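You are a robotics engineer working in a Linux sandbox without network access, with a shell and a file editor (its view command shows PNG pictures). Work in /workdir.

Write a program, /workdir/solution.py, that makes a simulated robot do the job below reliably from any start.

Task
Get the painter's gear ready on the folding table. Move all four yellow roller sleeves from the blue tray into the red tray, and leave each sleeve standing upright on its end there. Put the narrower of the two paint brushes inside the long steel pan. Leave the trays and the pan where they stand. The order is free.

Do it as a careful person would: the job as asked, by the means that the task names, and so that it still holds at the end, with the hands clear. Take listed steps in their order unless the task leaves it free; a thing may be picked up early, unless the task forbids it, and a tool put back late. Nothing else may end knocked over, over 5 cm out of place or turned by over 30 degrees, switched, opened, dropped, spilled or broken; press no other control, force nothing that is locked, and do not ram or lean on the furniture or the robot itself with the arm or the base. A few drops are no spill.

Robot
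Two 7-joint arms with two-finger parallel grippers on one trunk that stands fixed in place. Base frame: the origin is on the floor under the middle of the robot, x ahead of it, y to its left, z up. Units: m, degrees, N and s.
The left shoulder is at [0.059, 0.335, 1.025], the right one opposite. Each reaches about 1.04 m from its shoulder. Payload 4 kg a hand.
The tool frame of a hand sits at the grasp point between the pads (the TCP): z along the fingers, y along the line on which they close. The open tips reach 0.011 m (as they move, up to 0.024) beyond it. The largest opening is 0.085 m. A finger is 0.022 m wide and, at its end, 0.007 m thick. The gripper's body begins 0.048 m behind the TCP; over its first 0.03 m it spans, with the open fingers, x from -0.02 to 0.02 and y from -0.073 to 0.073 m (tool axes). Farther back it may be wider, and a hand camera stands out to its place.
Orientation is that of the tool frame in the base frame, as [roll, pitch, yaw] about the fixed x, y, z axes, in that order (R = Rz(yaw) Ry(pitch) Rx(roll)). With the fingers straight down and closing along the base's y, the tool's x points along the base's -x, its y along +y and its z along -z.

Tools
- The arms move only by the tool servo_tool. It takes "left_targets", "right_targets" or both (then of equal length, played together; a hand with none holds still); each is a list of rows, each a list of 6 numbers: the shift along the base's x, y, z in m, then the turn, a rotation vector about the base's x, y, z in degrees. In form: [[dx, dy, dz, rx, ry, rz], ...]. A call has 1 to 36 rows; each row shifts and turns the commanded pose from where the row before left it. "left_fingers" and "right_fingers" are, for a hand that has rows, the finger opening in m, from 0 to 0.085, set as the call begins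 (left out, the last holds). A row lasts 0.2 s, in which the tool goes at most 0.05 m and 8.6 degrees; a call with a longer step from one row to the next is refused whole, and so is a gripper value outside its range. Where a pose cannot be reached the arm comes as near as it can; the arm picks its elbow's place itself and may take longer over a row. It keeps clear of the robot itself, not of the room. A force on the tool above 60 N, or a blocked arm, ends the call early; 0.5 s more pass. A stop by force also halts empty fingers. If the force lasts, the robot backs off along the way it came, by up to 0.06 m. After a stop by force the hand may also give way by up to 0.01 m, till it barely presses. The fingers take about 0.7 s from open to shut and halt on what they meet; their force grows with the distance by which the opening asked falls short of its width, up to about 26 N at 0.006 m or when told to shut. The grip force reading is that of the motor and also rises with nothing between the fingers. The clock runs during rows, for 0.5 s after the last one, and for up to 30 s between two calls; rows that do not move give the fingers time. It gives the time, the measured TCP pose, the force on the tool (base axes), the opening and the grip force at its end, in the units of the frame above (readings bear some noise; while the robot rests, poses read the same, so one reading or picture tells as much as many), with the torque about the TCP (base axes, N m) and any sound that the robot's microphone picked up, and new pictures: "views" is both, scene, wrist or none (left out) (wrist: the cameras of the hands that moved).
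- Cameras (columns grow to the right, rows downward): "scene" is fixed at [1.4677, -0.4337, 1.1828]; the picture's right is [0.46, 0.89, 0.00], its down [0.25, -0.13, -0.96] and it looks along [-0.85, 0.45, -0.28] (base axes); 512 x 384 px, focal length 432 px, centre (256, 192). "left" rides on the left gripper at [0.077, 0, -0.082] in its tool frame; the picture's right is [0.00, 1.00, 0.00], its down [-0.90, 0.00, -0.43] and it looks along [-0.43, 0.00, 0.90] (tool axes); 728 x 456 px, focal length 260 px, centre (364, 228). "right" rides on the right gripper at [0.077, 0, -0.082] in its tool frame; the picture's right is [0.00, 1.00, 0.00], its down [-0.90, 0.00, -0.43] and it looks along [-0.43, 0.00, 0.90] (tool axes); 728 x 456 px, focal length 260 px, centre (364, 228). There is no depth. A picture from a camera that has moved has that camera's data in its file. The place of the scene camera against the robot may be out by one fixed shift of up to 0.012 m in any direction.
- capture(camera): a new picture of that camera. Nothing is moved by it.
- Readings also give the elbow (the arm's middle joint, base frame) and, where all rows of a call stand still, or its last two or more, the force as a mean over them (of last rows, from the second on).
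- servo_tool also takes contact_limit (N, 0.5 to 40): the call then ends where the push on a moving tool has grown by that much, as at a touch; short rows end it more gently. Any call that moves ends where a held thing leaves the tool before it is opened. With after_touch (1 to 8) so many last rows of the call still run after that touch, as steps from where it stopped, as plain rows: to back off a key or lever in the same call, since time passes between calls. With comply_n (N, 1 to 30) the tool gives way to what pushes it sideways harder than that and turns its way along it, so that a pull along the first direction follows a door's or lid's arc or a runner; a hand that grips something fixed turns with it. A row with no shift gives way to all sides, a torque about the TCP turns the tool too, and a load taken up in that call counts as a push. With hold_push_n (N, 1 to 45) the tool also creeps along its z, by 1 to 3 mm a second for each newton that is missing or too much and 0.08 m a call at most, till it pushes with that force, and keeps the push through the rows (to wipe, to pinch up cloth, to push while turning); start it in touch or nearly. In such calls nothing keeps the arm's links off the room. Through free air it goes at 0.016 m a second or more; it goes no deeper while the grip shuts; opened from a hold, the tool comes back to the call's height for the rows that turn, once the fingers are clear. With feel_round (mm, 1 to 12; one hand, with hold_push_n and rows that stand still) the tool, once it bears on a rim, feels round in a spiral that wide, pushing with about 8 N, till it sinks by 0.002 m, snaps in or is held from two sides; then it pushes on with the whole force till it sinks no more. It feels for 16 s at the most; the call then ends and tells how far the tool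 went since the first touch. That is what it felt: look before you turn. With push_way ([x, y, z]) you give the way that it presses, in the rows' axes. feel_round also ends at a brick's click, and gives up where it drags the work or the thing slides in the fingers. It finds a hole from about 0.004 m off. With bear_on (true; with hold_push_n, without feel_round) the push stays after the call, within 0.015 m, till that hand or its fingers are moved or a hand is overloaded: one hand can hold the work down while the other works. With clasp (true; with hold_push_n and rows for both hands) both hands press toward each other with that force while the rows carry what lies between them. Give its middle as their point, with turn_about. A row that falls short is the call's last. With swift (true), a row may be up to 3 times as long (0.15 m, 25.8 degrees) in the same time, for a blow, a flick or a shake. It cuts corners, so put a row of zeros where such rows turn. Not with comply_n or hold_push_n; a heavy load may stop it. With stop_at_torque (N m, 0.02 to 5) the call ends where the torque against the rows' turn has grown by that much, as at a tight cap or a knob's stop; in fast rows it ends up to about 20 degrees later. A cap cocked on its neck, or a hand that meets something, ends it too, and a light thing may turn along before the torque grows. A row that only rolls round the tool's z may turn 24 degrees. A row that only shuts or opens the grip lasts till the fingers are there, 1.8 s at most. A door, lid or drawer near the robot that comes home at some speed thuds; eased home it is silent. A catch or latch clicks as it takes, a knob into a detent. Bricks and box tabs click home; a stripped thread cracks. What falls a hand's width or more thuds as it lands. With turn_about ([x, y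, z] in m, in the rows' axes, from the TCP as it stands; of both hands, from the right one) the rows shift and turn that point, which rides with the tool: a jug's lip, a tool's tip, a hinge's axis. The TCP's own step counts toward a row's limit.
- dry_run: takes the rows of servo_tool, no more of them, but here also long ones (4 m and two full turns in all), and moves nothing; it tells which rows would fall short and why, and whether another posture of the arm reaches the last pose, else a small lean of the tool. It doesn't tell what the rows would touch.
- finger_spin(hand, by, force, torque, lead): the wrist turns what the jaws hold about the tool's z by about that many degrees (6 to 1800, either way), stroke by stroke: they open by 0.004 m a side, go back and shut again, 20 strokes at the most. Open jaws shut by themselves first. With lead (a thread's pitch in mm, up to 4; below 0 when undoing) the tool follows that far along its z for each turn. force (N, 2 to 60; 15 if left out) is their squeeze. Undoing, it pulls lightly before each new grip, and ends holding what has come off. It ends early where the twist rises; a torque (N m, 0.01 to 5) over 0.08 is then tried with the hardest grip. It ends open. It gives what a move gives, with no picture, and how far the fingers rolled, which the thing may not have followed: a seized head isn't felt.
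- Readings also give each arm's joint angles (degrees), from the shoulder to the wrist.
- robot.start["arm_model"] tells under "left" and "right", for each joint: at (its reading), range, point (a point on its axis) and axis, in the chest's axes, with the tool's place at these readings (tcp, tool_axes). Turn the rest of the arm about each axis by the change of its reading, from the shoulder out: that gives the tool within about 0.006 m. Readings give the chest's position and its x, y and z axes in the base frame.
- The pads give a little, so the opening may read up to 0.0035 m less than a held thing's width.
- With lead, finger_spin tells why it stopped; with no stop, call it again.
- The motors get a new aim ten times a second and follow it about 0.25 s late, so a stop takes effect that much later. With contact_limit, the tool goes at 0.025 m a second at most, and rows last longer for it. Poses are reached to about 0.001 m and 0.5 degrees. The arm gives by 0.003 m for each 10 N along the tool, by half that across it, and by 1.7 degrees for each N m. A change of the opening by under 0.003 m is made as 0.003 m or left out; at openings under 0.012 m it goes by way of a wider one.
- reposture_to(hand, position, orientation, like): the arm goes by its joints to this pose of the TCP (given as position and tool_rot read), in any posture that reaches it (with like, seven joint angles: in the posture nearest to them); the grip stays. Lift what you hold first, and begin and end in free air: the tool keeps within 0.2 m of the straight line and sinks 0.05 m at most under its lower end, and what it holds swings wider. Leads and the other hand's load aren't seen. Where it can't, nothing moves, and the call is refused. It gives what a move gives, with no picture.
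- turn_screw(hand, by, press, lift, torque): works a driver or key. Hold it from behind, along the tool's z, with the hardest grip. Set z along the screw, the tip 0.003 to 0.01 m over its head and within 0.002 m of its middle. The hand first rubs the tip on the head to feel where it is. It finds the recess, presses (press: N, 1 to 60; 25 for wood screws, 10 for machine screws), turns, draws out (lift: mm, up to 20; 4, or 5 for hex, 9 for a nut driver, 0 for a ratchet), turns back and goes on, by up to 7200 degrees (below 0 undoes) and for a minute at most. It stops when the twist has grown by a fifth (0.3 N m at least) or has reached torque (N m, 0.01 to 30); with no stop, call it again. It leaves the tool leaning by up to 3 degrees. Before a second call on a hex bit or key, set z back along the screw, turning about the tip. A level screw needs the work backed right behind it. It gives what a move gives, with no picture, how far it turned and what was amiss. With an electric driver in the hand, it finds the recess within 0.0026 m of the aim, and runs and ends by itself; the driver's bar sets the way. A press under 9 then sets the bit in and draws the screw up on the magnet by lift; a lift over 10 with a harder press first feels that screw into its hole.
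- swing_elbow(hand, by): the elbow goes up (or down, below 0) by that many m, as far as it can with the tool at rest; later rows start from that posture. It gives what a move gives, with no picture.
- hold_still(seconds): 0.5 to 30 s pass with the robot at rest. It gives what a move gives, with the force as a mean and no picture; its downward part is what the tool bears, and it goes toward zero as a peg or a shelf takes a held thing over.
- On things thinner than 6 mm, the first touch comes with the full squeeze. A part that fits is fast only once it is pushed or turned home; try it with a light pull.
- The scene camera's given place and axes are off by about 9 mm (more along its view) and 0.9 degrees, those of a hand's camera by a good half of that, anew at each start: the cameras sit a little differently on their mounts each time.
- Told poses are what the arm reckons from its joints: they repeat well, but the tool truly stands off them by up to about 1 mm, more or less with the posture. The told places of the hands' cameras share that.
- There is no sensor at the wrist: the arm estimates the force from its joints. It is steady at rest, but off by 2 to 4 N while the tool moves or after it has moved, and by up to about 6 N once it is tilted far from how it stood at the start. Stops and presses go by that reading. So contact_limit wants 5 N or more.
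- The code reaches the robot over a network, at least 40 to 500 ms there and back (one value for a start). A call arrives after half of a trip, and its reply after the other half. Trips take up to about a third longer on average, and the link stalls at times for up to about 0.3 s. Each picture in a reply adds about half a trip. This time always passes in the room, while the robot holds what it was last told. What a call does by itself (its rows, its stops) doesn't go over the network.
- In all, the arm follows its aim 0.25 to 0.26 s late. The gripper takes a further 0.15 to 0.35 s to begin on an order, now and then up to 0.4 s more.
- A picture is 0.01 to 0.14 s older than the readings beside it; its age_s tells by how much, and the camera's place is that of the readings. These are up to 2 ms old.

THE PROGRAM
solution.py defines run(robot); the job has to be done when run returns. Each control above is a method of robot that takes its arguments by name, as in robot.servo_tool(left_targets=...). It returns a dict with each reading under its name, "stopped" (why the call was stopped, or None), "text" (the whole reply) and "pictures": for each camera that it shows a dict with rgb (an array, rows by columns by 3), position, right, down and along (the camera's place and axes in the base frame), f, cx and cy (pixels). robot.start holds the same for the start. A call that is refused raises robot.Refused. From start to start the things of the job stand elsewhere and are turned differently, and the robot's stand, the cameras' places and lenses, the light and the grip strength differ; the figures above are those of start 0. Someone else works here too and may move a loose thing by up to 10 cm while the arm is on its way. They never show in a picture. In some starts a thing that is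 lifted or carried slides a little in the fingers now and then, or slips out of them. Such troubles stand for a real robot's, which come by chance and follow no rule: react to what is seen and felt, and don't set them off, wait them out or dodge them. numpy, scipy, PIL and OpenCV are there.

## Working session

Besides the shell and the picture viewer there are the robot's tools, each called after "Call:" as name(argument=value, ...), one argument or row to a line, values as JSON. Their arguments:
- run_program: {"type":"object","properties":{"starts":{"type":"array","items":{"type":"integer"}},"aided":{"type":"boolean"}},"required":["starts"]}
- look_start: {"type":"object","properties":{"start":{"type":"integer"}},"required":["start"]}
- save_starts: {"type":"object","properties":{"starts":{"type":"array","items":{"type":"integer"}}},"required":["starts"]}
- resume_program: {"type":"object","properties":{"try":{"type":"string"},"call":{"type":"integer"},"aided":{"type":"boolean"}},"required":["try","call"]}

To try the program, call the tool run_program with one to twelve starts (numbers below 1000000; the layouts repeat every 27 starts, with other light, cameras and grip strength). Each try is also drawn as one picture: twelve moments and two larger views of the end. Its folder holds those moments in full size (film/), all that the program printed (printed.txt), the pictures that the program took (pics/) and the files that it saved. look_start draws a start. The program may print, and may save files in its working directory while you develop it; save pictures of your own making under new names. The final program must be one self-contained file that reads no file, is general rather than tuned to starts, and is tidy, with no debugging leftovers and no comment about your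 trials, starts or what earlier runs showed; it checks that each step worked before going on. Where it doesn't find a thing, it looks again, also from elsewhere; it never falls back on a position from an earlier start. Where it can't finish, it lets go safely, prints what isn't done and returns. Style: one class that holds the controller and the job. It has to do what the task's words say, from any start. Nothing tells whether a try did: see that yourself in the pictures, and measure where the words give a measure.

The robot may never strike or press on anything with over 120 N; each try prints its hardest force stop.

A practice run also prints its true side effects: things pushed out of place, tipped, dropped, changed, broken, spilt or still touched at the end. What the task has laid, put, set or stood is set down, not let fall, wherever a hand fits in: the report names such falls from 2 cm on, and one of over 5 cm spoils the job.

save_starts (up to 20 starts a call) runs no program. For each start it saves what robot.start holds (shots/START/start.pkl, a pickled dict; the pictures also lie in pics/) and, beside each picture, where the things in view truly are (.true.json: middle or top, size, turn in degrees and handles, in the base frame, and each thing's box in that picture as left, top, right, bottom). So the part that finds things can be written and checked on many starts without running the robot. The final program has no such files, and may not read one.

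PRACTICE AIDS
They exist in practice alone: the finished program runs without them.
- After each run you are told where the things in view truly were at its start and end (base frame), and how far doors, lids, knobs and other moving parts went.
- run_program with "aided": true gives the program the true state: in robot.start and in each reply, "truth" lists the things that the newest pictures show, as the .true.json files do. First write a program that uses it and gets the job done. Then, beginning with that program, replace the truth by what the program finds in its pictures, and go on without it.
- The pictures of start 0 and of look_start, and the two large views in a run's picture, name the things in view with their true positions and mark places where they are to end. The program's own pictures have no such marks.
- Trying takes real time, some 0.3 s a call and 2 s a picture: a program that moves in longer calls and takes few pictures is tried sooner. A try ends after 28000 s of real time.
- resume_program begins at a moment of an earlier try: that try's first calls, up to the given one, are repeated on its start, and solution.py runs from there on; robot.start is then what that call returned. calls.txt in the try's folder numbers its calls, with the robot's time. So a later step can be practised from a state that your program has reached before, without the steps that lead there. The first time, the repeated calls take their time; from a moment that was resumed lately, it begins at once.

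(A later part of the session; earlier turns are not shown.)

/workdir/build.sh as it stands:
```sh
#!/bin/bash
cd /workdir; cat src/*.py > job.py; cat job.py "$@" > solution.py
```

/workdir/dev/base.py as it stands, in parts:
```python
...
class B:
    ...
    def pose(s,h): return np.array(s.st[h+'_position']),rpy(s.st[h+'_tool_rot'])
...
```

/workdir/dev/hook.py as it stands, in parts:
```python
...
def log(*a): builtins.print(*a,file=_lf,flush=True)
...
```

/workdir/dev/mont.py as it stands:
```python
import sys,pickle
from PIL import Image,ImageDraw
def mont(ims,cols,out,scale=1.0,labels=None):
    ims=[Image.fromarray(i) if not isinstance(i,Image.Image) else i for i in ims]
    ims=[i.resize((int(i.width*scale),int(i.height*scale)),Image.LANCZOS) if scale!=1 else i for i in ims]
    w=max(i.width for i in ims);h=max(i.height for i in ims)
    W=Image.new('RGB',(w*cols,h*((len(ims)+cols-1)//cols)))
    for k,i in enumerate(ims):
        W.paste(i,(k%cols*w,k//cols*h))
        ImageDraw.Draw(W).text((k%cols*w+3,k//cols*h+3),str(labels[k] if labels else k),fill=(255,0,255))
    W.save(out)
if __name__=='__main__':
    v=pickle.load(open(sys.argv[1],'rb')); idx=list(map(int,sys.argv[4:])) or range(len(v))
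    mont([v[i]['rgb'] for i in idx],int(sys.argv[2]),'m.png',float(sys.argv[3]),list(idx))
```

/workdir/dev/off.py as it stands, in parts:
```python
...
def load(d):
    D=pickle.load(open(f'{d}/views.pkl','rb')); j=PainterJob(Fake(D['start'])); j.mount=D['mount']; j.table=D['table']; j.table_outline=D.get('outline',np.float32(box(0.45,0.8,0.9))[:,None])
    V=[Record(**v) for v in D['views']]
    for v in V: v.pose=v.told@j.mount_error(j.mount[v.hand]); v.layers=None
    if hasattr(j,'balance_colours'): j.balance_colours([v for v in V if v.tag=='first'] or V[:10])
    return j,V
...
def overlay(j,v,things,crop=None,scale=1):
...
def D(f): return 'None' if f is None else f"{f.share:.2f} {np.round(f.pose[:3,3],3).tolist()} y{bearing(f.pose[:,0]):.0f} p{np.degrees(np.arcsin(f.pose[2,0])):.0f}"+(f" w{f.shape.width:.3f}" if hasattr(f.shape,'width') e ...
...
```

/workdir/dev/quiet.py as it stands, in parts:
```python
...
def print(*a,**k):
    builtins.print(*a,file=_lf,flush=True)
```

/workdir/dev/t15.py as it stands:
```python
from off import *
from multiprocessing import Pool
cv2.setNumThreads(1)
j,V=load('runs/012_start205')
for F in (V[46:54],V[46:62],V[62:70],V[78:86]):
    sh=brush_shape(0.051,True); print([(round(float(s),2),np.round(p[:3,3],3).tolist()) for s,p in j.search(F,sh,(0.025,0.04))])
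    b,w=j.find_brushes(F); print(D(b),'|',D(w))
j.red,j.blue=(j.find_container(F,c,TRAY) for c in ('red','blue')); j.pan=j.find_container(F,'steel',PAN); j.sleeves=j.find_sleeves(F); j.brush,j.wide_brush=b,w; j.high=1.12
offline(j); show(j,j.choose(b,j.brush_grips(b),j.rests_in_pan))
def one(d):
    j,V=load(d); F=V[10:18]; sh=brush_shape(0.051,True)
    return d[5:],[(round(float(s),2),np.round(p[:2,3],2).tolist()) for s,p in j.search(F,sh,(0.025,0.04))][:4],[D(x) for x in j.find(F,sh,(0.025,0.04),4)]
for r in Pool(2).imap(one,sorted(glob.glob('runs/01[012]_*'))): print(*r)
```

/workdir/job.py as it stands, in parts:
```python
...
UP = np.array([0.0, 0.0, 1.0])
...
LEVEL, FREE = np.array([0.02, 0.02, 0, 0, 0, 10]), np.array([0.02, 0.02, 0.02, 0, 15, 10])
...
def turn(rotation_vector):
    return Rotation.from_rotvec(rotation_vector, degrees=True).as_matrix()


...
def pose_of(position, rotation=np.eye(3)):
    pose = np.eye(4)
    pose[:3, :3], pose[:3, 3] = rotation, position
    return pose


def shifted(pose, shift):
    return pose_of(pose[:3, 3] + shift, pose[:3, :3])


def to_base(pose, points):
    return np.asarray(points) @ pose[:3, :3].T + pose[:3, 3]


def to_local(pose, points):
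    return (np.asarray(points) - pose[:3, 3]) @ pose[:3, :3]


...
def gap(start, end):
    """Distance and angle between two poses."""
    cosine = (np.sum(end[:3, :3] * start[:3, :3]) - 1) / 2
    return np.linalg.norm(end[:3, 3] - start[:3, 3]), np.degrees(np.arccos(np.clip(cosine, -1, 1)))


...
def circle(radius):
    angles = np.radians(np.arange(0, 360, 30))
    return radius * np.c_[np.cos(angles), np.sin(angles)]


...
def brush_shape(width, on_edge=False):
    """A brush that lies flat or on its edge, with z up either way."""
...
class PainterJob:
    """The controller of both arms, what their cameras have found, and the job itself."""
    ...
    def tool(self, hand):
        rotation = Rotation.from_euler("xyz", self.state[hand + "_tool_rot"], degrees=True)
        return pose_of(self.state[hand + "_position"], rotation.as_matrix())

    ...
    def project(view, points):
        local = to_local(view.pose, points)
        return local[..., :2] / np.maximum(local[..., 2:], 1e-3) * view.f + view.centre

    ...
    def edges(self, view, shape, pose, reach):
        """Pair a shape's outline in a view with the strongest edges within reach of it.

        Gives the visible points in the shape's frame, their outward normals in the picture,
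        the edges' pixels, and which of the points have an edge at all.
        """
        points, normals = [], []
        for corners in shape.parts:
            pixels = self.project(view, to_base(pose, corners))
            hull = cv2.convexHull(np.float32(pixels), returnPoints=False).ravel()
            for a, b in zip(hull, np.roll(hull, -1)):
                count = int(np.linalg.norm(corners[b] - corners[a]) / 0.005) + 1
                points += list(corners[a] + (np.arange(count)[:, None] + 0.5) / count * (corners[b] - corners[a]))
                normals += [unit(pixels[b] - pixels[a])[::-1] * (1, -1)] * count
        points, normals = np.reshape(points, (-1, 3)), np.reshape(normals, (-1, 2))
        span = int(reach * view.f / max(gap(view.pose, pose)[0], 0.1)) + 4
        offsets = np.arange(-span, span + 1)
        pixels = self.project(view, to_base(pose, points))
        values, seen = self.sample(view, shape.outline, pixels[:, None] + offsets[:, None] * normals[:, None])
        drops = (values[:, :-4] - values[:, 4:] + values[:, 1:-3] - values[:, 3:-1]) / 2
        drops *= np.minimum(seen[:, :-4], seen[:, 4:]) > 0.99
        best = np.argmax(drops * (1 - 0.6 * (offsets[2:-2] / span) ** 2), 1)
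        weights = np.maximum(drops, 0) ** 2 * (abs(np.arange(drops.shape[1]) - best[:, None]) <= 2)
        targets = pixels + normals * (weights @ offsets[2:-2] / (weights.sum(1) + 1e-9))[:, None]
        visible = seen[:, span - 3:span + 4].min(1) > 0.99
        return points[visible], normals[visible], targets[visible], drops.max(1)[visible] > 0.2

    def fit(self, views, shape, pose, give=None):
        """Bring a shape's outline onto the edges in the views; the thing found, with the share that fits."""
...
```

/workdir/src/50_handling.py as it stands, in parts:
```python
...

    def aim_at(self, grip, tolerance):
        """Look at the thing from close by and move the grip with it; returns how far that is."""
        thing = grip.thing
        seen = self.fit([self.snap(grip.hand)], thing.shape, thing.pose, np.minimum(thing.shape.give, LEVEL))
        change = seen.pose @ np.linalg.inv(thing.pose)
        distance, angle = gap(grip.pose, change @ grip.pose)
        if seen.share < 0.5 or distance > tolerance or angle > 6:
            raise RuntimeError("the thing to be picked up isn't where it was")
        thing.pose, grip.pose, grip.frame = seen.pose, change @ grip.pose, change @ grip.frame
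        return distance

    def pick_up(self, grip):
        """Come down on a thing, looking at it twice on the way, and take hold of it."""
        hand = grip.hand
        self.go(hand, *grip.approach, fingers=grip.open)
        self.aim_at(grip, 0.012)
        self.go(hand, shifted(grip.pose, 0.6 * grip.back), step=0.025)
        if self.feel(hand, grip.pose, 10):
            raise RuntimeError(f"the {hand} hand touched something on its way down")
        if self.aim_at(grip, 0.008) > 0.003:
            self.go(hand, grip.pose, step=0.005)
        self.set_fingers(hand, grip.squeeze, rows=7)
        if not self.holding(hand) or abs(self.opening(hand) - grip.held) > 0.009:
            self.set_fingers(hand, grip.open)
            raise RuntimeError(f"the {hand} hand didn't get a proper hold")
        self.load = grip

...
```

```bash
cd /workdir; grep -E -A1 'CHOOSE|FIT .* (pale|wood)|SETBACK|SURVEY' runs/017_start255/log.txt | grep -vE '^--|^  [0-9]' | cut -c1-150; tail -1 runs/017_start255/log.txt
```

```text
SETBACK 0.0
SURVEY 10.2s 33.3 red 0.87 [0.688, -0.379, 0.8] y90 p0 blue 0.86 [0.69, -0.102, 0.8] y90 p0 pan 0.68 [0.68, 0.233, 0.82] y90 p0 
   brush 0.80 [0.948, 0.116, 0.747] y150 p0 w0.053 wide 0.75 [0.955, -0.082, 0.747] y167 p0 w0.076 
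CHOOSE 0.4s 0.96 [0.644, -0.16, 0.974] y0 p0 rests_in_tray ('right', '[0.642, -0.16, 0.947] tw0 ti28', 0.085)
   FIT 18 pale 0.89 [0.644, -0.16, 0.974] y0 p0 n 24 shift [0.1, 0.3, 0.0]
      true [0.645, -0.16, 0.859] 0.0 0
   FIT 19 pale 0.89 [0.645, -0.16, 0.974] y0 p0 n 24 shift [0.3, -0.1, 0.0]
      true [0.645, -0.16, 0.859] 0.0 0
   FIT 21 pale 0.89 [0.641, -0.443, 0.974] y0 p0 n 24 shift [-1.3, -0.5, 0.0]
      true [0.642, -0.443, 0.859] 0.0 0
CHOOSE 0.3s 0.97 [0.734, -0.16, 0.974] y0 p0 rests_in_tray ('right', '[0.732, -0.16, 0.947] tw0 ti28', 0.085)
   FIT 22 pale 0.89 [0.734, -0.16, 0.974] y0 p0 n 24 shift [0.1, 0.2, 0.0]
      true [0.735, -0.16, 0.859] 0.0 0
   FIT 23 pale 0.89 [0.735, -0.16, 0.974] y0 p0 n 24 shift [0.1, 0.1, 0.0]
      true [0.735, -0.16, 0.859] 0.0 0
   FIT 25 pale 0.89 [0.733, -0.443, 0.974] y0 p0 n 24 shift [0.0, -0.1, 0.0]
      true [0.734, -0.444, 0.859] 0.0 0
CHOOSE 0.4s 0.95 [0.645, -0.039, 0.974] y0 p0 rests_in_tray ('right', '[0.642, -0.039, 0.947] tw0 ti28', 0.085)
   FIT 26 pale 0.89 [0.645, -0.04, 0.974] y0 p0 n 24 shift [-0.2, -0.6, 0.0]
      true [0.645, -0.04, 0.859] 0.0 0
   FIT 27 pale 0.89 [0.645, -0.04, 0.974] y0 p0 n 24 shift [0.0, -0.0, 0.0]
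      true [0.645, -0.04, 0.859] 0.0 0
SETBACK 127.5
SURVEY 9.1s 157.1 red 0.88 [0.688, -0.38, 0.8] y90 p0 blue 0.82 [0.689, -0.101, 0.8] y90 p0 pan 0.76 [0.68, 0.234, 0.82] y90 p0 
   brush 0.80 [0.948, 0.116, 0.747] y149 p0 w0.053 wide 0.78 [0.955, -0.082, 0.747] y167 p0 w0.076 
CHOOSE 0.4s 0.95 [0.644, -0.039, 0.974] y0 p0 rests_in_tray ('right', '[0.642, -0.039, 0.947] tw0 ti28', 0.085)
   FIT 36 pale 0.89 [0.644, -0.04, 0.974] y0 p0 n 24 shift [-0.4, -0.4, 0.0]
      true [0.644, -0.04, 0.859] 0.0 0
   FIT 37 pale 0.89 [0.644, -0.04, 0.974] y0 p0 n 24 shift [0.0, -0.1, 0.0]
      true [0.644, -0.04, 0.859] 0.0 0
   FIT 39 pale 0.89 [0.643, -0.315, 0.974] y0 p0 n 24 shift [-0.0, -0.3, 0.0]
      true [0.644, -0.315, 0.859] 0.0 0
CHOOSE 2.0s 0.96 [0.735, -0.039, 0.974] y0 p0 rests_in_tray ('right', '[0.733, -0.039, 0.947] tw0 ti28', 0.085)
   FIT 40 pale 0.89 [0.735, -0.04, 0.974] y0 p0 n 24 shift [-0.5, -1.2, 0.0]
      true [0.735, -0.04, 0.859] 0.0 0
   FIT 41 pale 0.89 [0.735, -0.04, 0.974] y0 p0 n 24 shift [0.5, 0.0, 0.0]
      true [0.735, -0.04, 0.859] 0.0 0
   FIT 43 pale 0.89 [0.734, -0.316, 0.974] y0 p0 n 24 shift [0.6, -0.4, 0.0]
      true [0.735, -0.316, 0.859] 0.0 0
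CHOOSE 0.3s 0.80 [0.948, 0.116, 0.747] y149 p0 w0.053 rests_in_pan ('left', '[0.974, 0.101, 0.766] tw-31 ti50', np.float64(0.047))
   FIT 44 wood 0.83 [0.95, 0.116, 0.747] y150 p0 w0.053 n 129 shift [2.0, -0.1, 0.0]
      true [0.948, 0.115, 0.748] 150.0 0
   FIT 45 wood 0.77 [0.943, 0.12, 0.747] y150 p0 w0.053 n 66 shift [-7.3, 3.8, 0.0]
      true [0.948, 0.115, 0.748] 150.0 0
SETBACK 249.9
SURVEY 10.1s 267.0 red 0.82 [0.688, -0.384, 0.8] y90 p0 blue 0.87 [0.689, -0.101, 0.8] y90 p0 pan 0.73 [0.679, 0.234, 0.82] y90 p0 
   brush 0.81 [0.948, 0.116, 0.747] y150 p0 w0.052 wide 0.78 [0.956, -0.082, 0.747] y167 p0 w0.075 
CHOOSE 0.4s 0.81 [0.948, 0.116, 0.747] y150 p0 w0.052 rests_in_pan ('left', '[0.974, 0.101, 0.766] tw-30 ti50', np.float64(0.047))
   FIT 54 wood 0.78 [0.95, 0.117, 0.747] y150 p0 w0.052 n 125 shift [2.1, 0.5, 0.0]
      true [0.948, 0.115, 0.748] 150.0 0
   FIT 55 wood 0.75 [0.942, 0.12, 0.747] y150 p0 w0.052 n 66 shift [-8.1, 3.4, 0.0]
      true [0.948, 0.115, 0.748] 150.0 0
SETBACK 293.8
SURVEY 10.9s 311.7 red 0.83 [0.689, -0.383, 0.8] y90 p0 blue 0.87 [0.689, -0.101, 0.8] y90 p0 pan 0.71 [0.68, 0.233, 0.82] y90 p0 
   brush 0.77 [0.948, 0.117, 0.747] y150 p0 w0.052 wide 0.76 [0.956, -0.082, 0.747] y167 p0 w0.075 
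CHOOSE 0.4s 0.77 [0.948, 0.117, 0.747] y150 p0 w0.052 rests_in_pan ('left', '[0.974, 0.102, 0.766] tw-30 ti50', np.float64(0.047))
   FIT 64 wood 0.85 [0.95, 0.116, 0.747] y150 p0 w0.052 n 127 shift [1.7, -0.8, 0.0]
      true [0.948, 0.115, 0.748] 150.0 0
   FIT 65 wood 0.73 [0.943, 0.12, 0.747] y150 p0 w0.052 n 68 shift [-7.5, 4.3, 0.0]
      true [0.948, 0.115, 0.748] 150.0 0
SETBACK 339.5
SURVEY 9.2s 364.8 red 0.85 [0.689, -0.383, 0.8] y90 p0 blue 0.89 [0.689, -0.101, 0.8] y90 p0 pan 0.70 [0.681, 0.234, 0.82] y90 p0 
   brush 0.80 [0.948, 0.116, 0.747] y150 p0 w0.052 wide 0.74 [0.956, -0.082, 0.747] y167 p0 w0.075 
CHOOSE 0.3s 0.80 [0.948, 0.116, 0.747] y150 p0 w0.052 rests_in_pan ('left', '[0.973, 0.101, 0.766] tw-30 ti50', np.float64(0.047))
   FIT 74 wood 0.87 [0.95, 0.116, 0.747] y150 p0 w0.052 n 128 shift [2.2, -0.0, 0.0]
      true [0.948, 0.115, 0.748] 150.0 0
   FIT 75 wood 0.82 [0.95, 0.116, 0.747] y150 p0 w0.052 n 71 shift [-0.1, -0.4, 0.0]
      true [0.948, 0.115, 0.748] 150.0 0
SETBACK 400.0
SURVEY 10.8s 431.9 red 0.81 [0.689, -0.383, 0.8] y90 p0 blue 0.88 [0.69, -0.101, 0.8] y90 p0 pan 0.69 [0.68, 0.234, 0.82] y90 p0 
   brush 0.80 [0.95, 0.116, 0.747] y150 p0 w0.052 wide 0.78 [0.956, -0.082, 0.747] y168 p0 w0.074 
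CHOOSE 0.4s 0.80 [0.95, 0.116, 0.747] y150 p0 w0.052 rests_in_pan ('left', '[0.975, 0.102, 0.766] tw-30 ti50', np.float64(0.047))
   FIT 84 wood 0.81 [0.952, 0.117, 0.747] y151 p0 w0.052 n 127 shift [1.9, 0.6, 0.0]
      true [0.949, 0.116, 0.748] 150.0 0
   FIT 85 wood 0.81 [0.952, 0.116, 0.747] y150 p0 w0.052 n 72 shift [0.0, -0.7, 0.0]
      true [0.949, 0.116, 0.748] 150.0 0
SETBACK 481.7
SURVEY 9.8s 497.8 red 0.79 [0.689, -0.383, 0.8] y90 p0 blue 0.91 [0.689, -0.101, 0.8] y90 p0 pan 0.71 [0.68, 0.234, 0.82] y90 p0 
   brush 0.85 [0.68, 0.225, 0.747] y91 p0 w0.051 wide 0.80 [0.956, -0.082, 0.747] y168 p0 w0.075 
SETBACK 497.8
END 511.8
END 511.8
```

```bash
cd /workdir; ./build.sh; cat > dev/t19.py <<'E'
from off import *
j,V=load('runs/017_start255'); sh=brush_shape(0.052); ims=[]
for i in (55,75):
    v=V[i]; p0=pose_of((0.95,0.117,0.747),turn(150*UP)); f=j.fit([v],sh,p0,LEVEL); print(D(f))
    im=overlay(j,v,[Record(shape=sh,pose=p0)],None,2)
    pts,nr,tg,sharp=j.edges(v,sh,p0,0.02)
    for t,s in zip(tg,sharp): cv2.circle(im,tuple(np.int32((t+0.5)*2)),2,(255,0,0) if s else (0,0,255),-1)
    ims.append(im[200:912,378:1078])
cv2.imwrite('m.png',np.hstack(ims)[...,::-1])
E
python3 dev/t19.py
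```

```text
0.75 [0.942, 0.12, 0.747] y150 p0 w0.052
0.78 [0.95, 0.116, 0.747] y150 p0 w0.052
```

View /workdir/m.png

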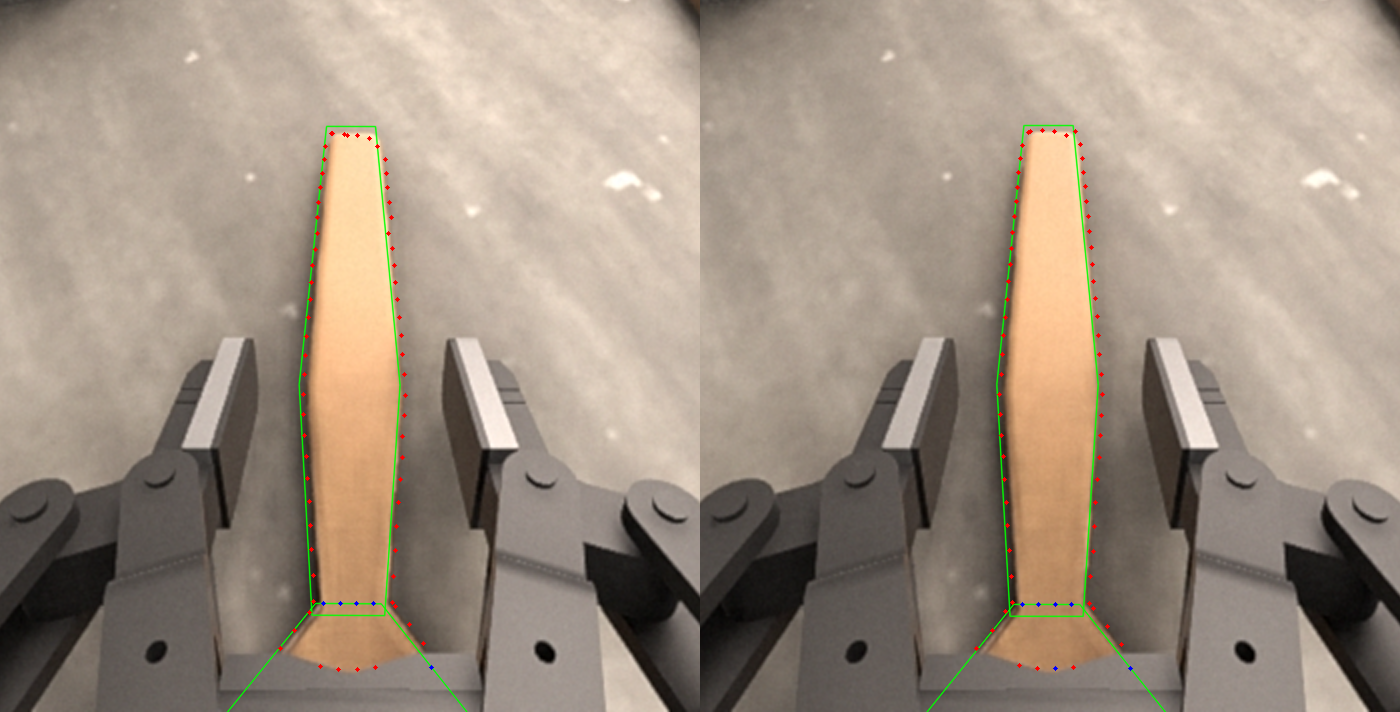

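```bash
cd /workdir; cp job.py job_before.py; python3 - <<'E'
f='src/30_seeing.py'; s=open(f).read()
def sub(a,b):
    global s
    assert s.count(a)==1,a; s=s.replace(a,b)
sub('''        points, normals = [], []
        for corners in shape.parts:
            pixels = self.project(view, to_base(pose, corners))
            hull = cv2.convexHull(np.float32(pixels), returnPoints=False).ravel()
''','''        points, normals, hulls = [], [], []
        for corners in shape.parts:
            pixels = self.project(view, to_base(pose, corners))
            hull = cv2.convexHull(np.float32(pixels), returnPoints=False).ravel()
            hulls.append(np.float32(pixels[hull]))
''')
sub('''        visible = seen[:, span - 3:span + 4].min(1) > 0.99
''','''        seam = [any(cv2.pointPolygonTest(hull, tuple(beside), False) > 0 for hull in hulls)
                for beside in pixels + normals]
        visible = (seen[:, span - 3:span + 4].min(1) > 0.99) & np.logical_not(seam)
''')
open(f,'w').write(s)
E
./build.sh; cat > dev/t20.py <<'E'
"""close-up brush fits of all logged runs, before and after a change"""
from off import *
import re, job_before as old
from multiprocessing import Pool
cv2.setNumThreads(1)
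def one(d):
    j,V=load(d); out=[]; rng=np.random.default_rng(1); L=open(d+'/log.txt').read()
    for m in re.finditer(r'FIT (\d+) wood (\S+) \[(\S+), (\S+), (\S+)\] y(\S+) p0 w(\S+) n (\d+) shift \[(\S+), (\S+), \S+\n +true \[(\S+), (\S+), \S+ (\S+)',L):
        v=V[int(m[1])]; tp=pose_of((float(m[11]),float(m[12]),j.table+0.0075),turn(float(m[13])*UP))
        p=pose_of((float(m[3])-float(m[9])/1000,float(m[4])-float(m[10])/1000,j.table+0.0075),turn(float(m[6])*UP))
        moved=gap(p,tp)[0]; near=v.tool[2,3]<0.80
        for k in range(3):
            q=shifted(p,rng.normal(0,0.0015*(k>0),3)*(1,1,0)); r=[]
            for E in (old.PainterJob.edges,PainterJob.edges):
                j.edges=E.__get__(j); f=j.fit([v],brush_shape(float(m[7])),q,LEVEL); r+=[f.share,*to_local(tp,f.pose[:3,3])[:2]*1000,1000*gap(q,f.pose)[0],gap(q,f.pose)[1]]
            out.append((near,moved*1000,*r))
    return out
R=np.array(sum(Pool(2).map(one,[d for d in sorted(glob.glob('runs/01[0124567]_*'))]),[]))
for near in (0,1):
    S=R[(R[:,0]==near)&(R[:,1]<12)]
    for name,c in (('before',2),('after',7)):
        print('near' if near else 'far ',name,len(S),'share min %.2f mean %.2f | along rms %.1f max %.1f | across rms %.1f max %.1f | shift max %.1f, over 6: %d | turn max %.1f'%(S[:,c].min(),S[:,c].mean(),np.sqrt(np.mean(S[:,c+1]**2)),abs(S[:,c+1]).max(),np.sqrt(np.mean(S[:,c+2]**2)),abs(S[:,c+2]).max(),S[:,c+3].max(),np.sum(S[:,c+3]>6),S[:,c+4].max()))
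print('really moved: mm, share/shift before, after'); 
for r in R[R[:,1]>=12][::3]: print('  %.0f  %.2f/%.0f  %.2f/%.0f'%(r[1],r[2],r[5],r[7],r[10]))
E
timeout 570 python3 dev/t20.py
```

```text
far  before 252 share min 0.67 mean 0.78 | along rms 2.2 max 7.0 | across rms 1.4 max 2.7 | shift max 7.2, over 6: 7 | turn max 0.5
far  after 252 share min 0.73 mean 0.85 | along rms 2.2 max 7.0 | across rms 1.4 max 2.7 | shift max 7.3, over 6: 7 | turn max 0.5
near before 234 share min 0.68 mean 0.80 | along rms 2.5 max 7.4 | across rms 1.3 max 2.5 | shift max 12.1, over 6: 10 | turn max 0.5
near after 234 share min 0.77 mean 0.90 | along rms 2.1 max 4.3 | across rms 1.3 max 2.5 | shift max 6.4, over 6: 1 | turn max 0.5
really moved: mm, share/shift before, after
  72  0.00/0  0.00/0
  79  0.22/13  0.24/13
  99  0.00/0  0.00/0
  52  0.00/0  0.00/0
  97  0.00/0  0.00/0
```

```bash
cd /workdir; python3 - <<'E'
f='src/50_handling.py'; s=open(f).read()
for a,b in (('def aim_at(self, grip, tolerance):','def aim_at(self, grip):'),('distance > tolerance or','distance > 0.012 or'),('self.aim_at(grip, 0.012)','self.aim_at(grip)'),('self.aim_at(grip, 0.008)','self.aim_at(grip)')):
    assert s.count(a)==1,a; s=s.replace(a,b)
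open(f,'w').write(s)
E
./build.sh
sed -i "s/runs\/01\[012\]_\*/runs\/01[04]_*/" dev/t15.py; timeout 570 python3 dev/t15.py | cut -c1-170
```

```text
[(0.68, [0.748, 0.174, 0.78]), (0.48, [0.904, -0.078, 0.765]), (0.48, [0.745, 0.177, 0.765])]
0.72 [0.748, 0.175, 0.768] y95 p7 w0.051 | 0.78 [0.908, -0.081, 0.748] y168 p0 w0.072
[(0.66, [0.745, 0.174, 0.78]), (0.5, [0.748, 0.171, 0.765]), (0.46, [0.901, -0.078, 0.765])]
0.78 [0.749, 0.175, 0.767] y94 p6 w0.051 | 0.78 [0.909, -0.082, 0.748] y168 p0 w0.072
[(0.67, [0.748, 0.174, 0.78]), (0.48, [0.904, -0.078, 0.765]), (0.47, [0.745, 0.177, 0.765])]
0.75 [0.748, 0.175, 0.767] y95 p7 w0.051 | 0.78 [0.908, -0.081, 0.748] y168 p0 w0.073
[(0.68, [0.748, 0.174, 0.78]), (0.48, [0.745, 0.177, 0.765]), (0.47, [0.904, -0.078, 0.765])]
0.73 [0.748, 0.175, 0.767] y94 p7 w0.051 | 0.78 [0.908, -0.082, 0.748] y168 p0 w0.072
    l [0.752, 0.124, 0.782] tw-86 ti1 o0.037 room0.0074 via z0.902 -> [0.634, 0.183, 0.792] tw-89 ti8 room0.0077 frame [0.634, 0.232, 0.771] p0
010_start101 [(0.53, [0.9, 0.16]), (0.46, [0.9, -0.03])] ['0.59 [0.901, 0.168, 0.746] y147 p-3 w0.051']
010_start102 [(0.56, [0.9, 0.26]), (0.48, [0.9, 0.07]), (0.46, [1.13, 0.74])] []
010_start103 [(0.55, [0.9, 0.22]), (0.46, [0.9, 0.02])] []
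010_start104 [(0.53, [0.89, 0.11]), (0.47, [0.9, -0.08])] []
010_start105 [(0.53, [0.9, 0.16])] ['0.56 [0.897, 0.162, 0.753] y152 p3 w0.051']
010_start106 [(0.53, [0.89, 0.26])] []
010_start107 [(0.53, [0.89, 0.16]), (0.47, [0.9, -0.04])] ['0.57 [0.897, 0.163, 0.754] y152 p2 w0.051']
010_start108 [(0.52, [0.89, 0.16])] ['0.56 [0.894, 0.164, 0.752] y152 p2 w0.051']
010_start109 [(0.54, [0.9, 0.16]), (0.49, [0.9, -0.03])] []
010_start110 [(0.54, [0.9, 0.27]), (0.46, [1.13, 0.74])] ['0.56 [0.906, 0.273, 0.739] y145 p-5 w0.051']
010_start111 [(0.55, [0.9, 0.26]), (0.47, [0.9, 0.08])] ['0.55 [0.904, 0.272, 0.738] y145 p-5 w0.051']
010_start112 [(0.54, [0.9, 0.21]), (0.48, [0.9, 0.02])] ['0.62 [0.895, 0.208, 0.756] y153 p2 w0.051']
014_start211 [(0.53, [0.89, 0.22])] []
014_start212 [(0.54, [0.9, 0.11]), (0.49, [0.9, -0.08])] []
014_start213 [(0.49, [0.9, 0.17])] ['0.57 [0.902, 0.171, 0.741] y146 p-4 w0.051']
014_start214 [(0.53, [0.9, 0.26]), (0.47, [0.9, 0.07])] []
014_start215 [(0.5, [0.89, 0.16])] ['0.59 [0.895, 0.163, 0.75] y152 p2 w0.051']
014_start216 [(0.53, [0.9, 0.16]), (0.46, [0.9, -0.04])] ['0.60 [0.897, 0.161, 0.753] y152 p2 w0.051']
014_start217 [(0.51, [0.9, 0.17])] ['0.59 [0.897, 0.164, 0.75] y152 p1 w0.051']
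014_start218 [(0.55, [0.9, 0.26]), (0.46, [0.9, 0.08])] []
```

```bash
cd /workdir; timeout 575 python3 dev/reg.py '010_start10[1-4],014_start21[2-4],016_*,017_*' none,dark | cut -c1-150
```

```text
010_start101  none   z0.7400 | b1/.95 c3/.85 m1/.76 s2/.90 n4 r1/.94 | b1/.84 c2/.94 m2/.77 s3/.89 n4 r1/.97
010_start102  none   z0.7397 | b3/.97 c2/.73 m3/.72 s3/.91 n4 r2/.94 | b4/.88 c1/.84 m3/.73 s2/.90 n4 r3/.86
010_start103  none   z0.7392 | b2/.96 c2/.87 m3/.78 s1/.91 n4 r2/.95 | b2/.89 c2/.97 m3/.87 s3/.91 n4 r1/.96
010_start104  none   z0.7386 | b1/.94 c3/.81 m2/.73 s2/.88 n4 r1/.97 | b4/.74 c1/.90 m2/.77 s2/.87 n4 r2/.95
014_start212  none   z0.7406 | b0/.87 c5/.75 m0/.75 s3/.89 n4 r2/.95 | b6/.65 c2/.89 m0/.80 s4/.85 n4 r1/.97
014_start213  none   z0.7397 | b3/.94 c2/.85 m2/.83 s0/.90 n4 r2/.93 | b3/.86 c2/.90 m2/.86 s1/.95 n4 r2/.94
014_start214  none   z0.7413 | b2/.92 c4/.65 m6/.74 s4/.84 n4 r3/.94 | b2/.78 c1/.79 m6/.76 s5/.90 n4 r2/.96
016_start228  none   z0.7394 | b1/.94 c3/.89 m4/.75 s4/.87 n4 r2/.97 | b2/.88 c2/.86 m4/.69 s3/.89 n4 r2/.97
016_start231  none   z0.7380 | b2/.98 c2/.92 m1/.75 s3/.90 n4 r2/.96 | b2/.91 c3/.98 m1/.76 s1/.92 n4 r2/.96
016_start232  none   z0.7399 | b1/.89 c2/.80 m3/.77 s2/.91 n4 r1/.97 | b3/.81 c1/.92 m3/.71 s1/.87 n4 r1/.97
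017_start233  none   z0.7393 | b1/.97 c2/.85 m2/.76 s1/.92 n4 r1/.97 | b2/.85 c2/.95 m2/.72 s4/.88 n4 r1/.94
017_start255  none   z0.7397 | b2/.87 c2/.86 m3/.68 s1/.88 n4 r1/.96 | b4/.79 c1/.91 m4/.69 s0/.92 n4 r1/.97
010_start101  dark   z0.7399 | b1/.92 c3/.72 m1/.80 s2/.89 n4 r1/.94 | b1/.75 c1/.89 m2/.82 s3/.92 n4 r1/.97
010_start102  dark   z0.7397 | b3/.97 c2/.66 m3/.72 s3/.90 n4 r2/.94 | b3/.81 c1/.83 m3/.74 s2/.87 n4 r3/.86
010_start103  dark   z0.7395 | b2/.96 c2/.77 m3/.79 s1/.91 n4 r2/.95 | b2/.81 c2/.95 m3/.84 s3/.92 n4 r1/.96
010_start104  dark   z0.7394 | b0/.86 c4/.68 m2/.74 s2/.88 n4 r1/.97 | b5/.65 c0/.81 m2/.83 s2/.87 n4 r1/.97
014_start212  dark   z0.7398 | b1/.82 c6/.63 m0/.76 s3/.84 n4 r2/.95 | b7/.61 c2/.82 m1/.82 s4/.84 n4 r1/.97
014_start213  dark   z0.7399 | b3/.91 c2/.75 m2/.83 s0/.88 n4 r2/.96 | b3/.74 c2/.90 m1/.91 s2/.94 n3 r2/.94 BAD
014_start214  dark   z0.7407 | b2/.87 c6/.57 m6/.75 s4/.85 n4 r2/.97 | b2/.70 c1/.78 m6/.76 s5/.93 n4 r2/.94
016_start228  dark   z0.7399 | b1/.92 c4/.65 m4/.77 s4/.87 n4 r2/.97 | b3/.72 c2/.80 m4/.71 s3/.87 n4 r2/.97
016_start231  dark   z0.7382 | b2/.97 c2/.79 m1/.77 s3/.90 n4 r2/.96 | b2/.82 c2/.97 m1/.77 s0/.89 n4 r2/.96
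016_start232  dark   z0.7400 | b0/.86 c3/.66 m3/.78 s2/.88 n4 r1/.96 | b4/.64 c0/.80 m3/.72 s1/.89 n4 r1/.97
017_start233  dark   z0.7394 | b0/.95 c2/.76 m2/.76 s1/.88 n4 r1/.95 | b2/.79 c1/.88 m2/.75 s4/.87 n4 r1/.97
017_start255  dark   z0.7397 | b2/.82 c2/.77 m3/.70 s1/.87 n4 r2/.92 | b4/.68 c1/.87 m4/.71 s0/.90 n4 r2/.97
```

```bash
cd /workdir; ./build.sh; cp solution.py final_v2.py; cmp solution.py job.py && echo "final build"; grep -nE 'truth|pickle|open\(|log\(' solution.py; awk 'length($0)>120' solution.py; wc -l solution.py
```

```text
final build
453:                steel=np.log(light) / 6,
454:                edge=np.minimum(np.hypot(*np.gradient(np.log(light))) / 0.06, 1) * np.minimum(2 - tint / 0.12, 1),
1035 solution.py
```

Call:
run_program(
  starts=[301,302,303,304,305,306,307,308,309,310,311,312],
)

```text
start 301: the program ran to its end; ended at 224 s after 138 calls; force stops 0; side effects: none; picture: runs/018_start301/film.png
truly, at the start (base frame, m): roller sleeve middle [0.595, -0.06, 0.859], turned 0.0 degrees; brass tee bin top [0.64, -0.28, 0.744], turned 0.0 degrees; roller sleeve middle [0.595, 0.06, 0.859], turned 0.0 degrees; roller sleeve middle [0.685, -0.06, 0.859], turned 0.0 degrees; roller sleeve middle [0.685, 0.06, 0.859], turned 0.0 degrees; sash brush middle [0.898, 0.215, 0.748], turned 150.0 degrees; mud pan middle [0.63, 0.33, 0.78], turned 90.0 degrees; brass tee bin middle [0.64, -0.28, 0.77], turned 0.0 degrees; copper elbow bin middle [0.64, 0.0, 0.77], turned 0.0 degrees
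truly, at the end (base frame, m): roller sleeve middle [0.592, -0.344, 0.859], turned 0.0 degrees; roller sleeve middle [0.594, -0.215, 0.859], turned 0.0 degrees; roller sleeve middle [0.683, -0.342, 0.859], turned 0.0 degrees; roller sleeve middle [0.683, -0.216, 0.859], turned 0.0 degrees; sash brush middle [0.634, 0.323, 0.752], turned 90.0 degrees; mud pan middle [0.63, 0.33, 0.78], turned 90.0 degrees
Done.

start 302: the program ran to its end; ended at 235 s after 139 calls; force stops 0; side effects: none; picture: runs/018_start302/film.png
truly, at the start (base frame, m): roller sleeve middle [0.595, -0.01, 0.859], turned 0.0 degrees; brass tee bin top [0.64, -0.23, 0.744], turned 0.0 degrees; roller sleeve middle [0.595, 0.11, 0.859], turned 0.0 degrees; roller sleeve middle [0.685, -0.01, 0.859], turned 0.0 degrees; roller sleeve middle [0.685, 0.11, 0.859], turned 0.0 degrees; sash brush middle [0.898, 0.265, 0.748], turned 150.0 degrees; mud pan middle [0.63, 0.38, 0.78], turned 90.0 degrees; copper elbow bin middle [0.64, 0.05, 0.77], turned 0.0 degrees
truly, at the end (base frame, m): roller sleeve middle [0.593, -0.293, 0.859], turned 0.0 degrees; brass tee bin top [0.64, -0.23, 0.744], turned 0.0 degrees; roller sleeve middle [0.593, -0.165, 0.859], turned 0.0 degrees; roller sleeve middle [0.685, -0.294, 0.859], turned 0.0 degrees; roller sleeve middle [0.684, -0.166, 0.859], turned 0.0 degrees; sash brush middle [0.631, 0.372, 0.752], turned 90.0 degrees; mud pan middle [0.63, 0.38, 0.78], turned 90.0 degrees
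truly, parts that move: heat pump remote power button slides from 0 (shut) to 3 (open) mm: -0 at the start, -0 to -0 on the way, -0 at the end; heat pump remote warmer button slides from 0 (shut) to 3 (open) mm: -0 at the start, -0 to -0 on the way, -0 at the end; heat pump remote cooler button slides from 0 (shut) to 3 (open) mm: -0 at the start, -0 to -0 on the way, -0 at the end
Done.

start 303: the program ran to its end; ended at 268 s after 138 calls; force stops 0; side effects: none; picture: runs/018_start303/film.png
truly, at the start (base frame, m): roller sleeve middle [0.595, -0.16, 0.859], turned 0.0 degrees; brass tee bin top [0.64, -0.38, 0.744], turned 0.0 degrees; roller sleeve middle [0.595, -0.04, 0.859], turned 0.0 degrees; roller sleeve middle [0.685, -0.16, 0.859], turned 0.0 degrees; roller sleeve middle [0.685, -0.04, 0.859], turned 0.0 degrees; sash brush middle [0.898, 0.115, 0.748], turned 150.0 degrees; mud pan middle [0.63, 0.23, 0.78], turned 90.0 degrees; brass tee bin middle [0.64, -0.38, 0.77], turned 0.0 degrees; copper elbow bin middle [0.64, -0.1, 0.77], turned 0.0 degrees
truly, at the end (base frame, m): roller sleeve middle [0.593, -0.443, 0.859], turned 0.0 degrees; roller sleeve middle [0.595, -0.315, 0.859], turned 0.0 degrees; roller sleeve middle [0.684, -0.444, 0.859], turned 0.0 degrees; roller sleeve middle [0.682, -0.316, 0.859], turned 0.0 degrees; sash brush middle [0.63, 0.226, 0.752], turned 91.0 degrees; mud pan middle [0.63, 0.23, 0.78], turned 90.0 degrees; brass tee bin middle [0.64, -0.38, 0.77], turned 0.0 degrees
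Done.

start 304: the program ran to its end; ended at 236 s after 138 calls; force stops 0; side effects: none; picture: runs/018_start304/film.png
truly, at the start (base frame, m): roller sleeve middle [0.595, -0.11, 0.859], turned 0.0 degrees; brass tee bin top [0.64, -0.33, 0.744], turned 0.0 degrees; roller sleeve middle [0.595, 0.01, 0.859], turned 0.0 degrees; roller sleeve middle [0.685, -0.11, 0.859], turned 0.0 degrees; roller sleeve middle [0.685, 0.01, 0.859], turned 0.0 degrees; sash brush middle [0.898, 0.165, 0.748], turned 150.0 degrees; mud pan middle [0.63, 0.28, 0.78], turned 90.0 degrees; copper elbow bin middle [0.64, -0.05, 0.77], turned 0.0 degrees; brass tee bin middle [0.64, -0.33, 0.77], turned 0.0 degrees
truly, at the end (base frame, m): roller sleeve middle [0.593, -0.395, 0.859], turned 0.0 degrees; roller sleeve middle [0.595, -0.266, 0.859], turned 0.0 degrees; roller sleeve middle [0.684, -0.394, 0.859], turned 0.0 degrees; roller sleeve middle [0.683, -0.267, 0.859], turned 0.0 degrees; sash brush middle [0.629, 0.273, 0.752], turned 91.0 degrees; mud pan middle [0.63, 0.28, 0.78], turned 90.0 degrees
Done.

start 305: the program ran to its end; ended at 387 s after 205 calls; force stops 0; side effects: none; picture: runs/018_start305/film.png
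truly, at the start (base frame, m): roller sleeve middle [0.595, -0.11, 0.859], turned 0.0 degrees; brass tee bin top [0.64, -0.33, 0.744], turned 0.0 degrees; roller sleeve middle [0.595, 0.01, 0.859], turned 0.0 degrees; roller sleeve middle [0.685, -0.11, 0.859], turned 0.0 degrees; roller sleeve middle [0.685, 0.01, 0.859], turned 0.0 degrees; sash brush middle [0.898, 0.165, 0.748], turned 150.0 degrees; mud pan middle [0.63, 0.28, 0.78], turned 90.0 degrees; copper elbow bin middle [0.64, -0.05, 0.77], turned 0.0 degrees; brass tee bin middle [0.64, -0.33, 0.77], turned 0.0 degrees
truly, at the end (base frame, m): roller sleeve middle [0.594, -0.393, 0.859], turned 0.0 degrees; roller sleeve middle [0.594, -0.266, 0.859], turned 0.0 degrees; roller sleeve middle [0.683, -0.393, 0.859], turned 0.0 degrees; roller sleeve middle [0.684, -0.266, 0.859], turned 0.0 degrees; sash brush middle [0.634, 0.275, 0.752], turned 89.0 degrees; mud pan middle [0.631, 0.28, 0.78], turned 90.0 degrees
Looking again: the left hand lost what it held
Looking again: the left hand lost what it held
Looking again: the thing to be picked up isn't where it was
Done.

start 306: the program ran to its end; ended at 275 s after 139 calls; force stops 0; side effects: none; picture: runs/018_start306/film.png
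truly, at the start (base frame, m): roller sleeve middle [0.595, -0.21, 0.859], turned 0.0 degrees; brass tee bin top [0.64, -0.43, 0.744], turned 0.0 degrees; roller sleeve middle [0.595, -0.09, 0.859], turned 0.0 degrees; roller sleeve middle [0.685, -0.21, 0.859], turned 0.0 degrees; roller sleeve middle [0.685, -0.09, 0.859], turned 0.0 degrees; sash brush middle [0.898, 0.065, 0.748], turned 150.0 degrees; mud pan middle [0.63, 0.18, 0.78], turned 90.0 degrees; copper elbow bin middle [0.64, -0.15, 0.77], turned 0.0 degrees
truly, at the end (base frame, m): roller sleeve middle [0.592, -0.492, 0.859], turned 0.0 degrees; roller sleeve middle [0.593, -0.364, 0.859], turned 0.0 degrees; roller sleeve middle [0.683, -0.494, 0.859], turned 0.0 degrees; roller sleeve middle [0.685, -0.365, 0.859], turned 0.0 degrees; sash brush middle [0.632, 0.176, 0.752], turned 90.0 degrees; mud pan middle [0.63, 0.18, 0.78], turned 90.0 degrees; brass tee bin middle [0.64, -0.43, 0.77], turned 0.0 degrees
truly, parts that move: heat pump remote power button slides from 0 (shut) to 3 (open) mm: -0 at the start, -0 to -0 on the way, -0 at the end
Done.

start 307: the program ran to its end; ended at 280 s after 136 calls; force stops 0; side effects: none; picture: runs/018_start307/film.png
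truly, at the start (base frame, m): roller sleeve middle [0.595, -0.11, 0.859], turned 0.0 degrees; brass tee bin top [0.64, -0.33, 0.744], turned 0.0 degrees; roller sleeve middle [0.595, 0.01, 0.859], turned 0.0 degrees; roller sleeve middle [0.685, -0.11, 0.859], turned 0.0 degrees; roller sleeve middle [0.685, 0.01, 0.859], turned 0.0 degrees; sash brush middle [0.898, 0.165, 0.748], turned 150.0 degrees; mud pan middle [0.63, 0.28, 0.78], turned 90.0 degrees; copper elbow bin middle [0.64, -0.05, 0.77], turned 0.0 degrees; brass tee bin middle [0.64, -0.33, 0.77], turned 0.0 degrees
truly, at the end (base frame, m): roller sleeve middle [0.595, -0.394, 0.859], turned 0.0 degrees; roller sleeve middle [0.595, -0.266, 0.859], turned 0.0 degrees; roller sleeve middle [0.684, -0.395, 0.859], turned 0.0 degrees; roller sleeve middle [0.684, -0.266, 0.859], turned 0.0 degrees; sash brush middle [0.629, 0.27, 0.752], turned 90.0 degrees; mud pan middle [0.63, 0.28, 0.78], turned 90.0 degrees
Done.

start 308: the program ran to its end; ended at 267 s after 135 calls; force stops 0; side effects: none; picture: runs/018_start308/film.png
truly, at the start (base frame, m): roller sleeve middle [0.595, -0.11, 0.859], turned 0.0 degrees; brass tee bin top [0.64, -0.33, 0.744], turned 0.0 degrees; roller sleeve middle [0.595, 0.01, 0.859], turned 0.0 degrees; roller sleeve middle [0.685, -0.11, 0.859], turned 0.0 degrees; roller sleeve middle [0.685, 0.01, 0.859], turned 0.0 degrees; sash brush middle [0.898, 0.165, 0.748], turned 150.0 degrees; mud pan middle [0.63, 0.28, 0.78], turned 90.0 degrees; copper elbow bin middle [0.64, -0.05, 0.77], turned 0.0 degrees
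truly, at the end (base frame, m): roller sleeve middle [0.594, -0.393, 0.859], turned 0.0 degrees; brass tee bin top [0.64, -0.33, 0.744], turned 0.0 degrees; roller sleeve middle [0.594, -0.265, 0.859], turned 0.0 degrees; roller sleeve middle [0.685, -0.393, 0.859], turned 0.0 degrees; roller sleeve middle [0.684, -0.266, 0.859], turned 0.0 degrees; sash brush middle [0.628, 0.272, 0.752], turned 90.0 degrees; mud pan middle [0.63, 0.28, 0.78], turned 90.0 degrees
Done.

start 309: the program ran to its end; ended at 312 s after 170 calls; force stops 0; side effects: none; picture: runs/018_start309/film.png
truly, at the start (base frame, m): roller sleeve middle [0.645, -0.16, 0.859], turned 0.0 degrees; brass tee bin top [0.69, -0.38, 0.744], turned 0.0 degrees; roller sleeve middle [0.645, -0.04, 0.859], turned 0.0 degrees; roller sleeve middle [0.735, -0.16, 0.859], turned 0.0 degrees; roller sleeve middle [0.735, -0.04, 0.859], turned 0.0 degrees; sash brush middle [0.948, 0.115, 0.748], turned 150.0 degrees; mud pan middle [0.68, 0.23, 0.78], turned 90.0 degrees; copper elbow bin middle [0.69, -0.1, 0.77], turned 0.0 degrees
truly, at the end (base frame, m): roller sleeve middle [0.644, -0.442, 0.859], turned 0.0 degrees; roller sleeve middle [0.646, -0.313, 0.859], turned 0.0 degrees; roller sleeve middle [0.735, -0.442, 0.859], turned 0.0 degrees; roller sleeve middle [0.735, -0.314, 0.859], turned 0.0 degrees; sash brush middle [0.689, 0.227, 0.752], turned 91.0 degrees; mud pan middle [0.682, 0.23, 0.78], turned 90.0 degrees
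truly, parts that move: heat pump remote power button slides from 0 (shut) to 3 (open) mm: -0 at the start, -0 to -0 on the way, -0 at the end; heat pump remote warmer button slides from 0 (shut) to 3 (open) mm: -0 at the start, -0 to -0 on the way, -0 at the end; heat pump remote cooler button slides from 0 (shut) to 3 (open) mm: -0 at the start, -0 to -0 on the way, -0 at the end
Looking again: there is no clear way to set the load down
Done.

start 310: the program ran to its end; ended at 288 s after 136 calls; force stops 0; side effects: none; picture: runs/018_start310/film.png
truly, at the start (base frame, m): roller sleeve middle [0.595, -0.06, 0.859], turned 0.0 degrees; brass tee bin top [0.64, -0.28, 0.744], turned 0.0 degrees; roller sleeve middle [0.595, 0.06, 0.859], turned 0.0 degrees; roller sleeve middle [0.685, -0.06, 0.859], turned 0.0 degrees; roller sleeve middle [0.685, 0.06, 0.859], turned 0.0 degrees; sash brush middle [0.898, 0.215, 0.748], turned 150.0 degrees; mud pan middle [0.63, 0.33, 0.78], turned 90.0 degrees; brass tee bin middle [0.64, -0.28, 0.77], turned 0.0 degrees; copper elbow bin middle [0.64, 0.0, 0.77], turned 0.0 degrees
truly, at the end (base frame, m): roller sleeve middle [0.593, -0.343, 0.859], turned 0.0 degrees; roller sleeve middle [0.594, -0.216, 0.859], turned 0.0 degrees; roller sleeve middle [0.684, -0.343, 0.859], turned 0.0 degrees; roller sleeve middle [0.683, -0.216, 0.859], turned 0.0 degrees; sash brush middle [0.631, 0.322, 0.752], turned 90.0 degrees; mud pan middle [0.63, 0.33, 0.78], turned 90.0 degrees
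Done.

start 311: the program ran to its end; ended at 250 s after 136 calls; force stops 0; side effects: none; picture: runs/018_start311/film.png
truly, at the start (base frame, m): roller sleeve middle [0.595, -0.11, 0.859], turned 0.0 degrees; brass tee bin top [0.64, -0.33, 0.744], turned 0.0 degrees; roller sleeve middle [0.595, 0.01, 0.859], turned 0.0 degrees; roller sleeve middle [0.685, -0.11, 0.859], turned 0.0 degrees; roller sleeve middle [0.685, 0.01, 0.859], turned 0.0 degrees; sash brush middle [0.898, 0.165, 0.748], turned 150.0 degrees; mud pan middle [0.63, 0.28, 0.78], turned 90.0 degrees
truly, at the end (base frame, m): roller sleeve middle [0.596, -0.394, 0.859], turned 0.0 degrees; roller sleeve middle [0.595, -0.267, 0.859], turned 0.0 degrees; roller sleeve middle [0.685, -0.393, 0.859], turned 0.0 degrees; roller sleeve middle [0.684, -0.266, 0.859], turned 0.0 degrees; sash brush middle [0.636, 0.273, 0.752], turned 90.0 degrees; mud pan middle [0.632, 0.28, 0.78], turned 90.0 degrees
Done.

start 312: the program ran to its end; ended at 288 s after 156 calls; force stops 0; side effects: none; picture: runs/018_start312/film.png
truly, at the start (base frame, m): roller sleeve middle [0.595, -0.06, 0.859], turned 0.0 degrees; brass tee bin top [0.64, -0.28, 0.744], turned 0.0 degrees; roller sleeve middle [0.595, 0.06, 0.859], turned 0.0 degrees; roller sleeve middle [0.685, -0.06, 0.859], turned 0.0 degrees; roller sleeve middle [0.685, 0.06, 0.859], turned 0.0 degrees; sash brush middle [0.898, 0.215, 0.748], turned 150.0 degrees; mud pan middle [0.63, 0.33, 0.78], turned 90.0 degrees; brass tee bin middle [0.64, -0.28, 0.77], turned 0.0 degrees; copper elbow bin middle [0.64, 0.0, 0.77], turned 0.0 degrees
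truly, at the end (base frame, m): roller sleeve middle [0.596, -0.343, 0.859], turned 0.0 degrees; roller sleeve middle [0.596, -0.216, 0.859], turned 0.0 degrees; roller sleeve middle [0.683, -0.343, 0.859], turned 0.0 degrees; roller sleeve middle [0.686, -0.216, 0.859], turned 0.0 degrees; sash brush middle [0.631, 0.324, 0.752], turned 90.0 degrees; mud pan middle [0.63, 0.33, 0.78], turned 90.0 degrees
truly, parts that move: heat pump remote power button slides from 0 (shut) to 3 (open) mm: -0 at the start, -0 to -0 on the way, -0 at the end; heat pump remote warmer button slides from 0 (shut) to 3 (open) mm: -0 at the start, -0 to -0 on the way, -0 at the end; heat pump remote cooler button slides from 0 (shut) to 3 (open) mm: -0 at the start, -0 to -0 on the way, -0 at the end
Looking again: the thing to be picked up isn't where it was
Done.
```

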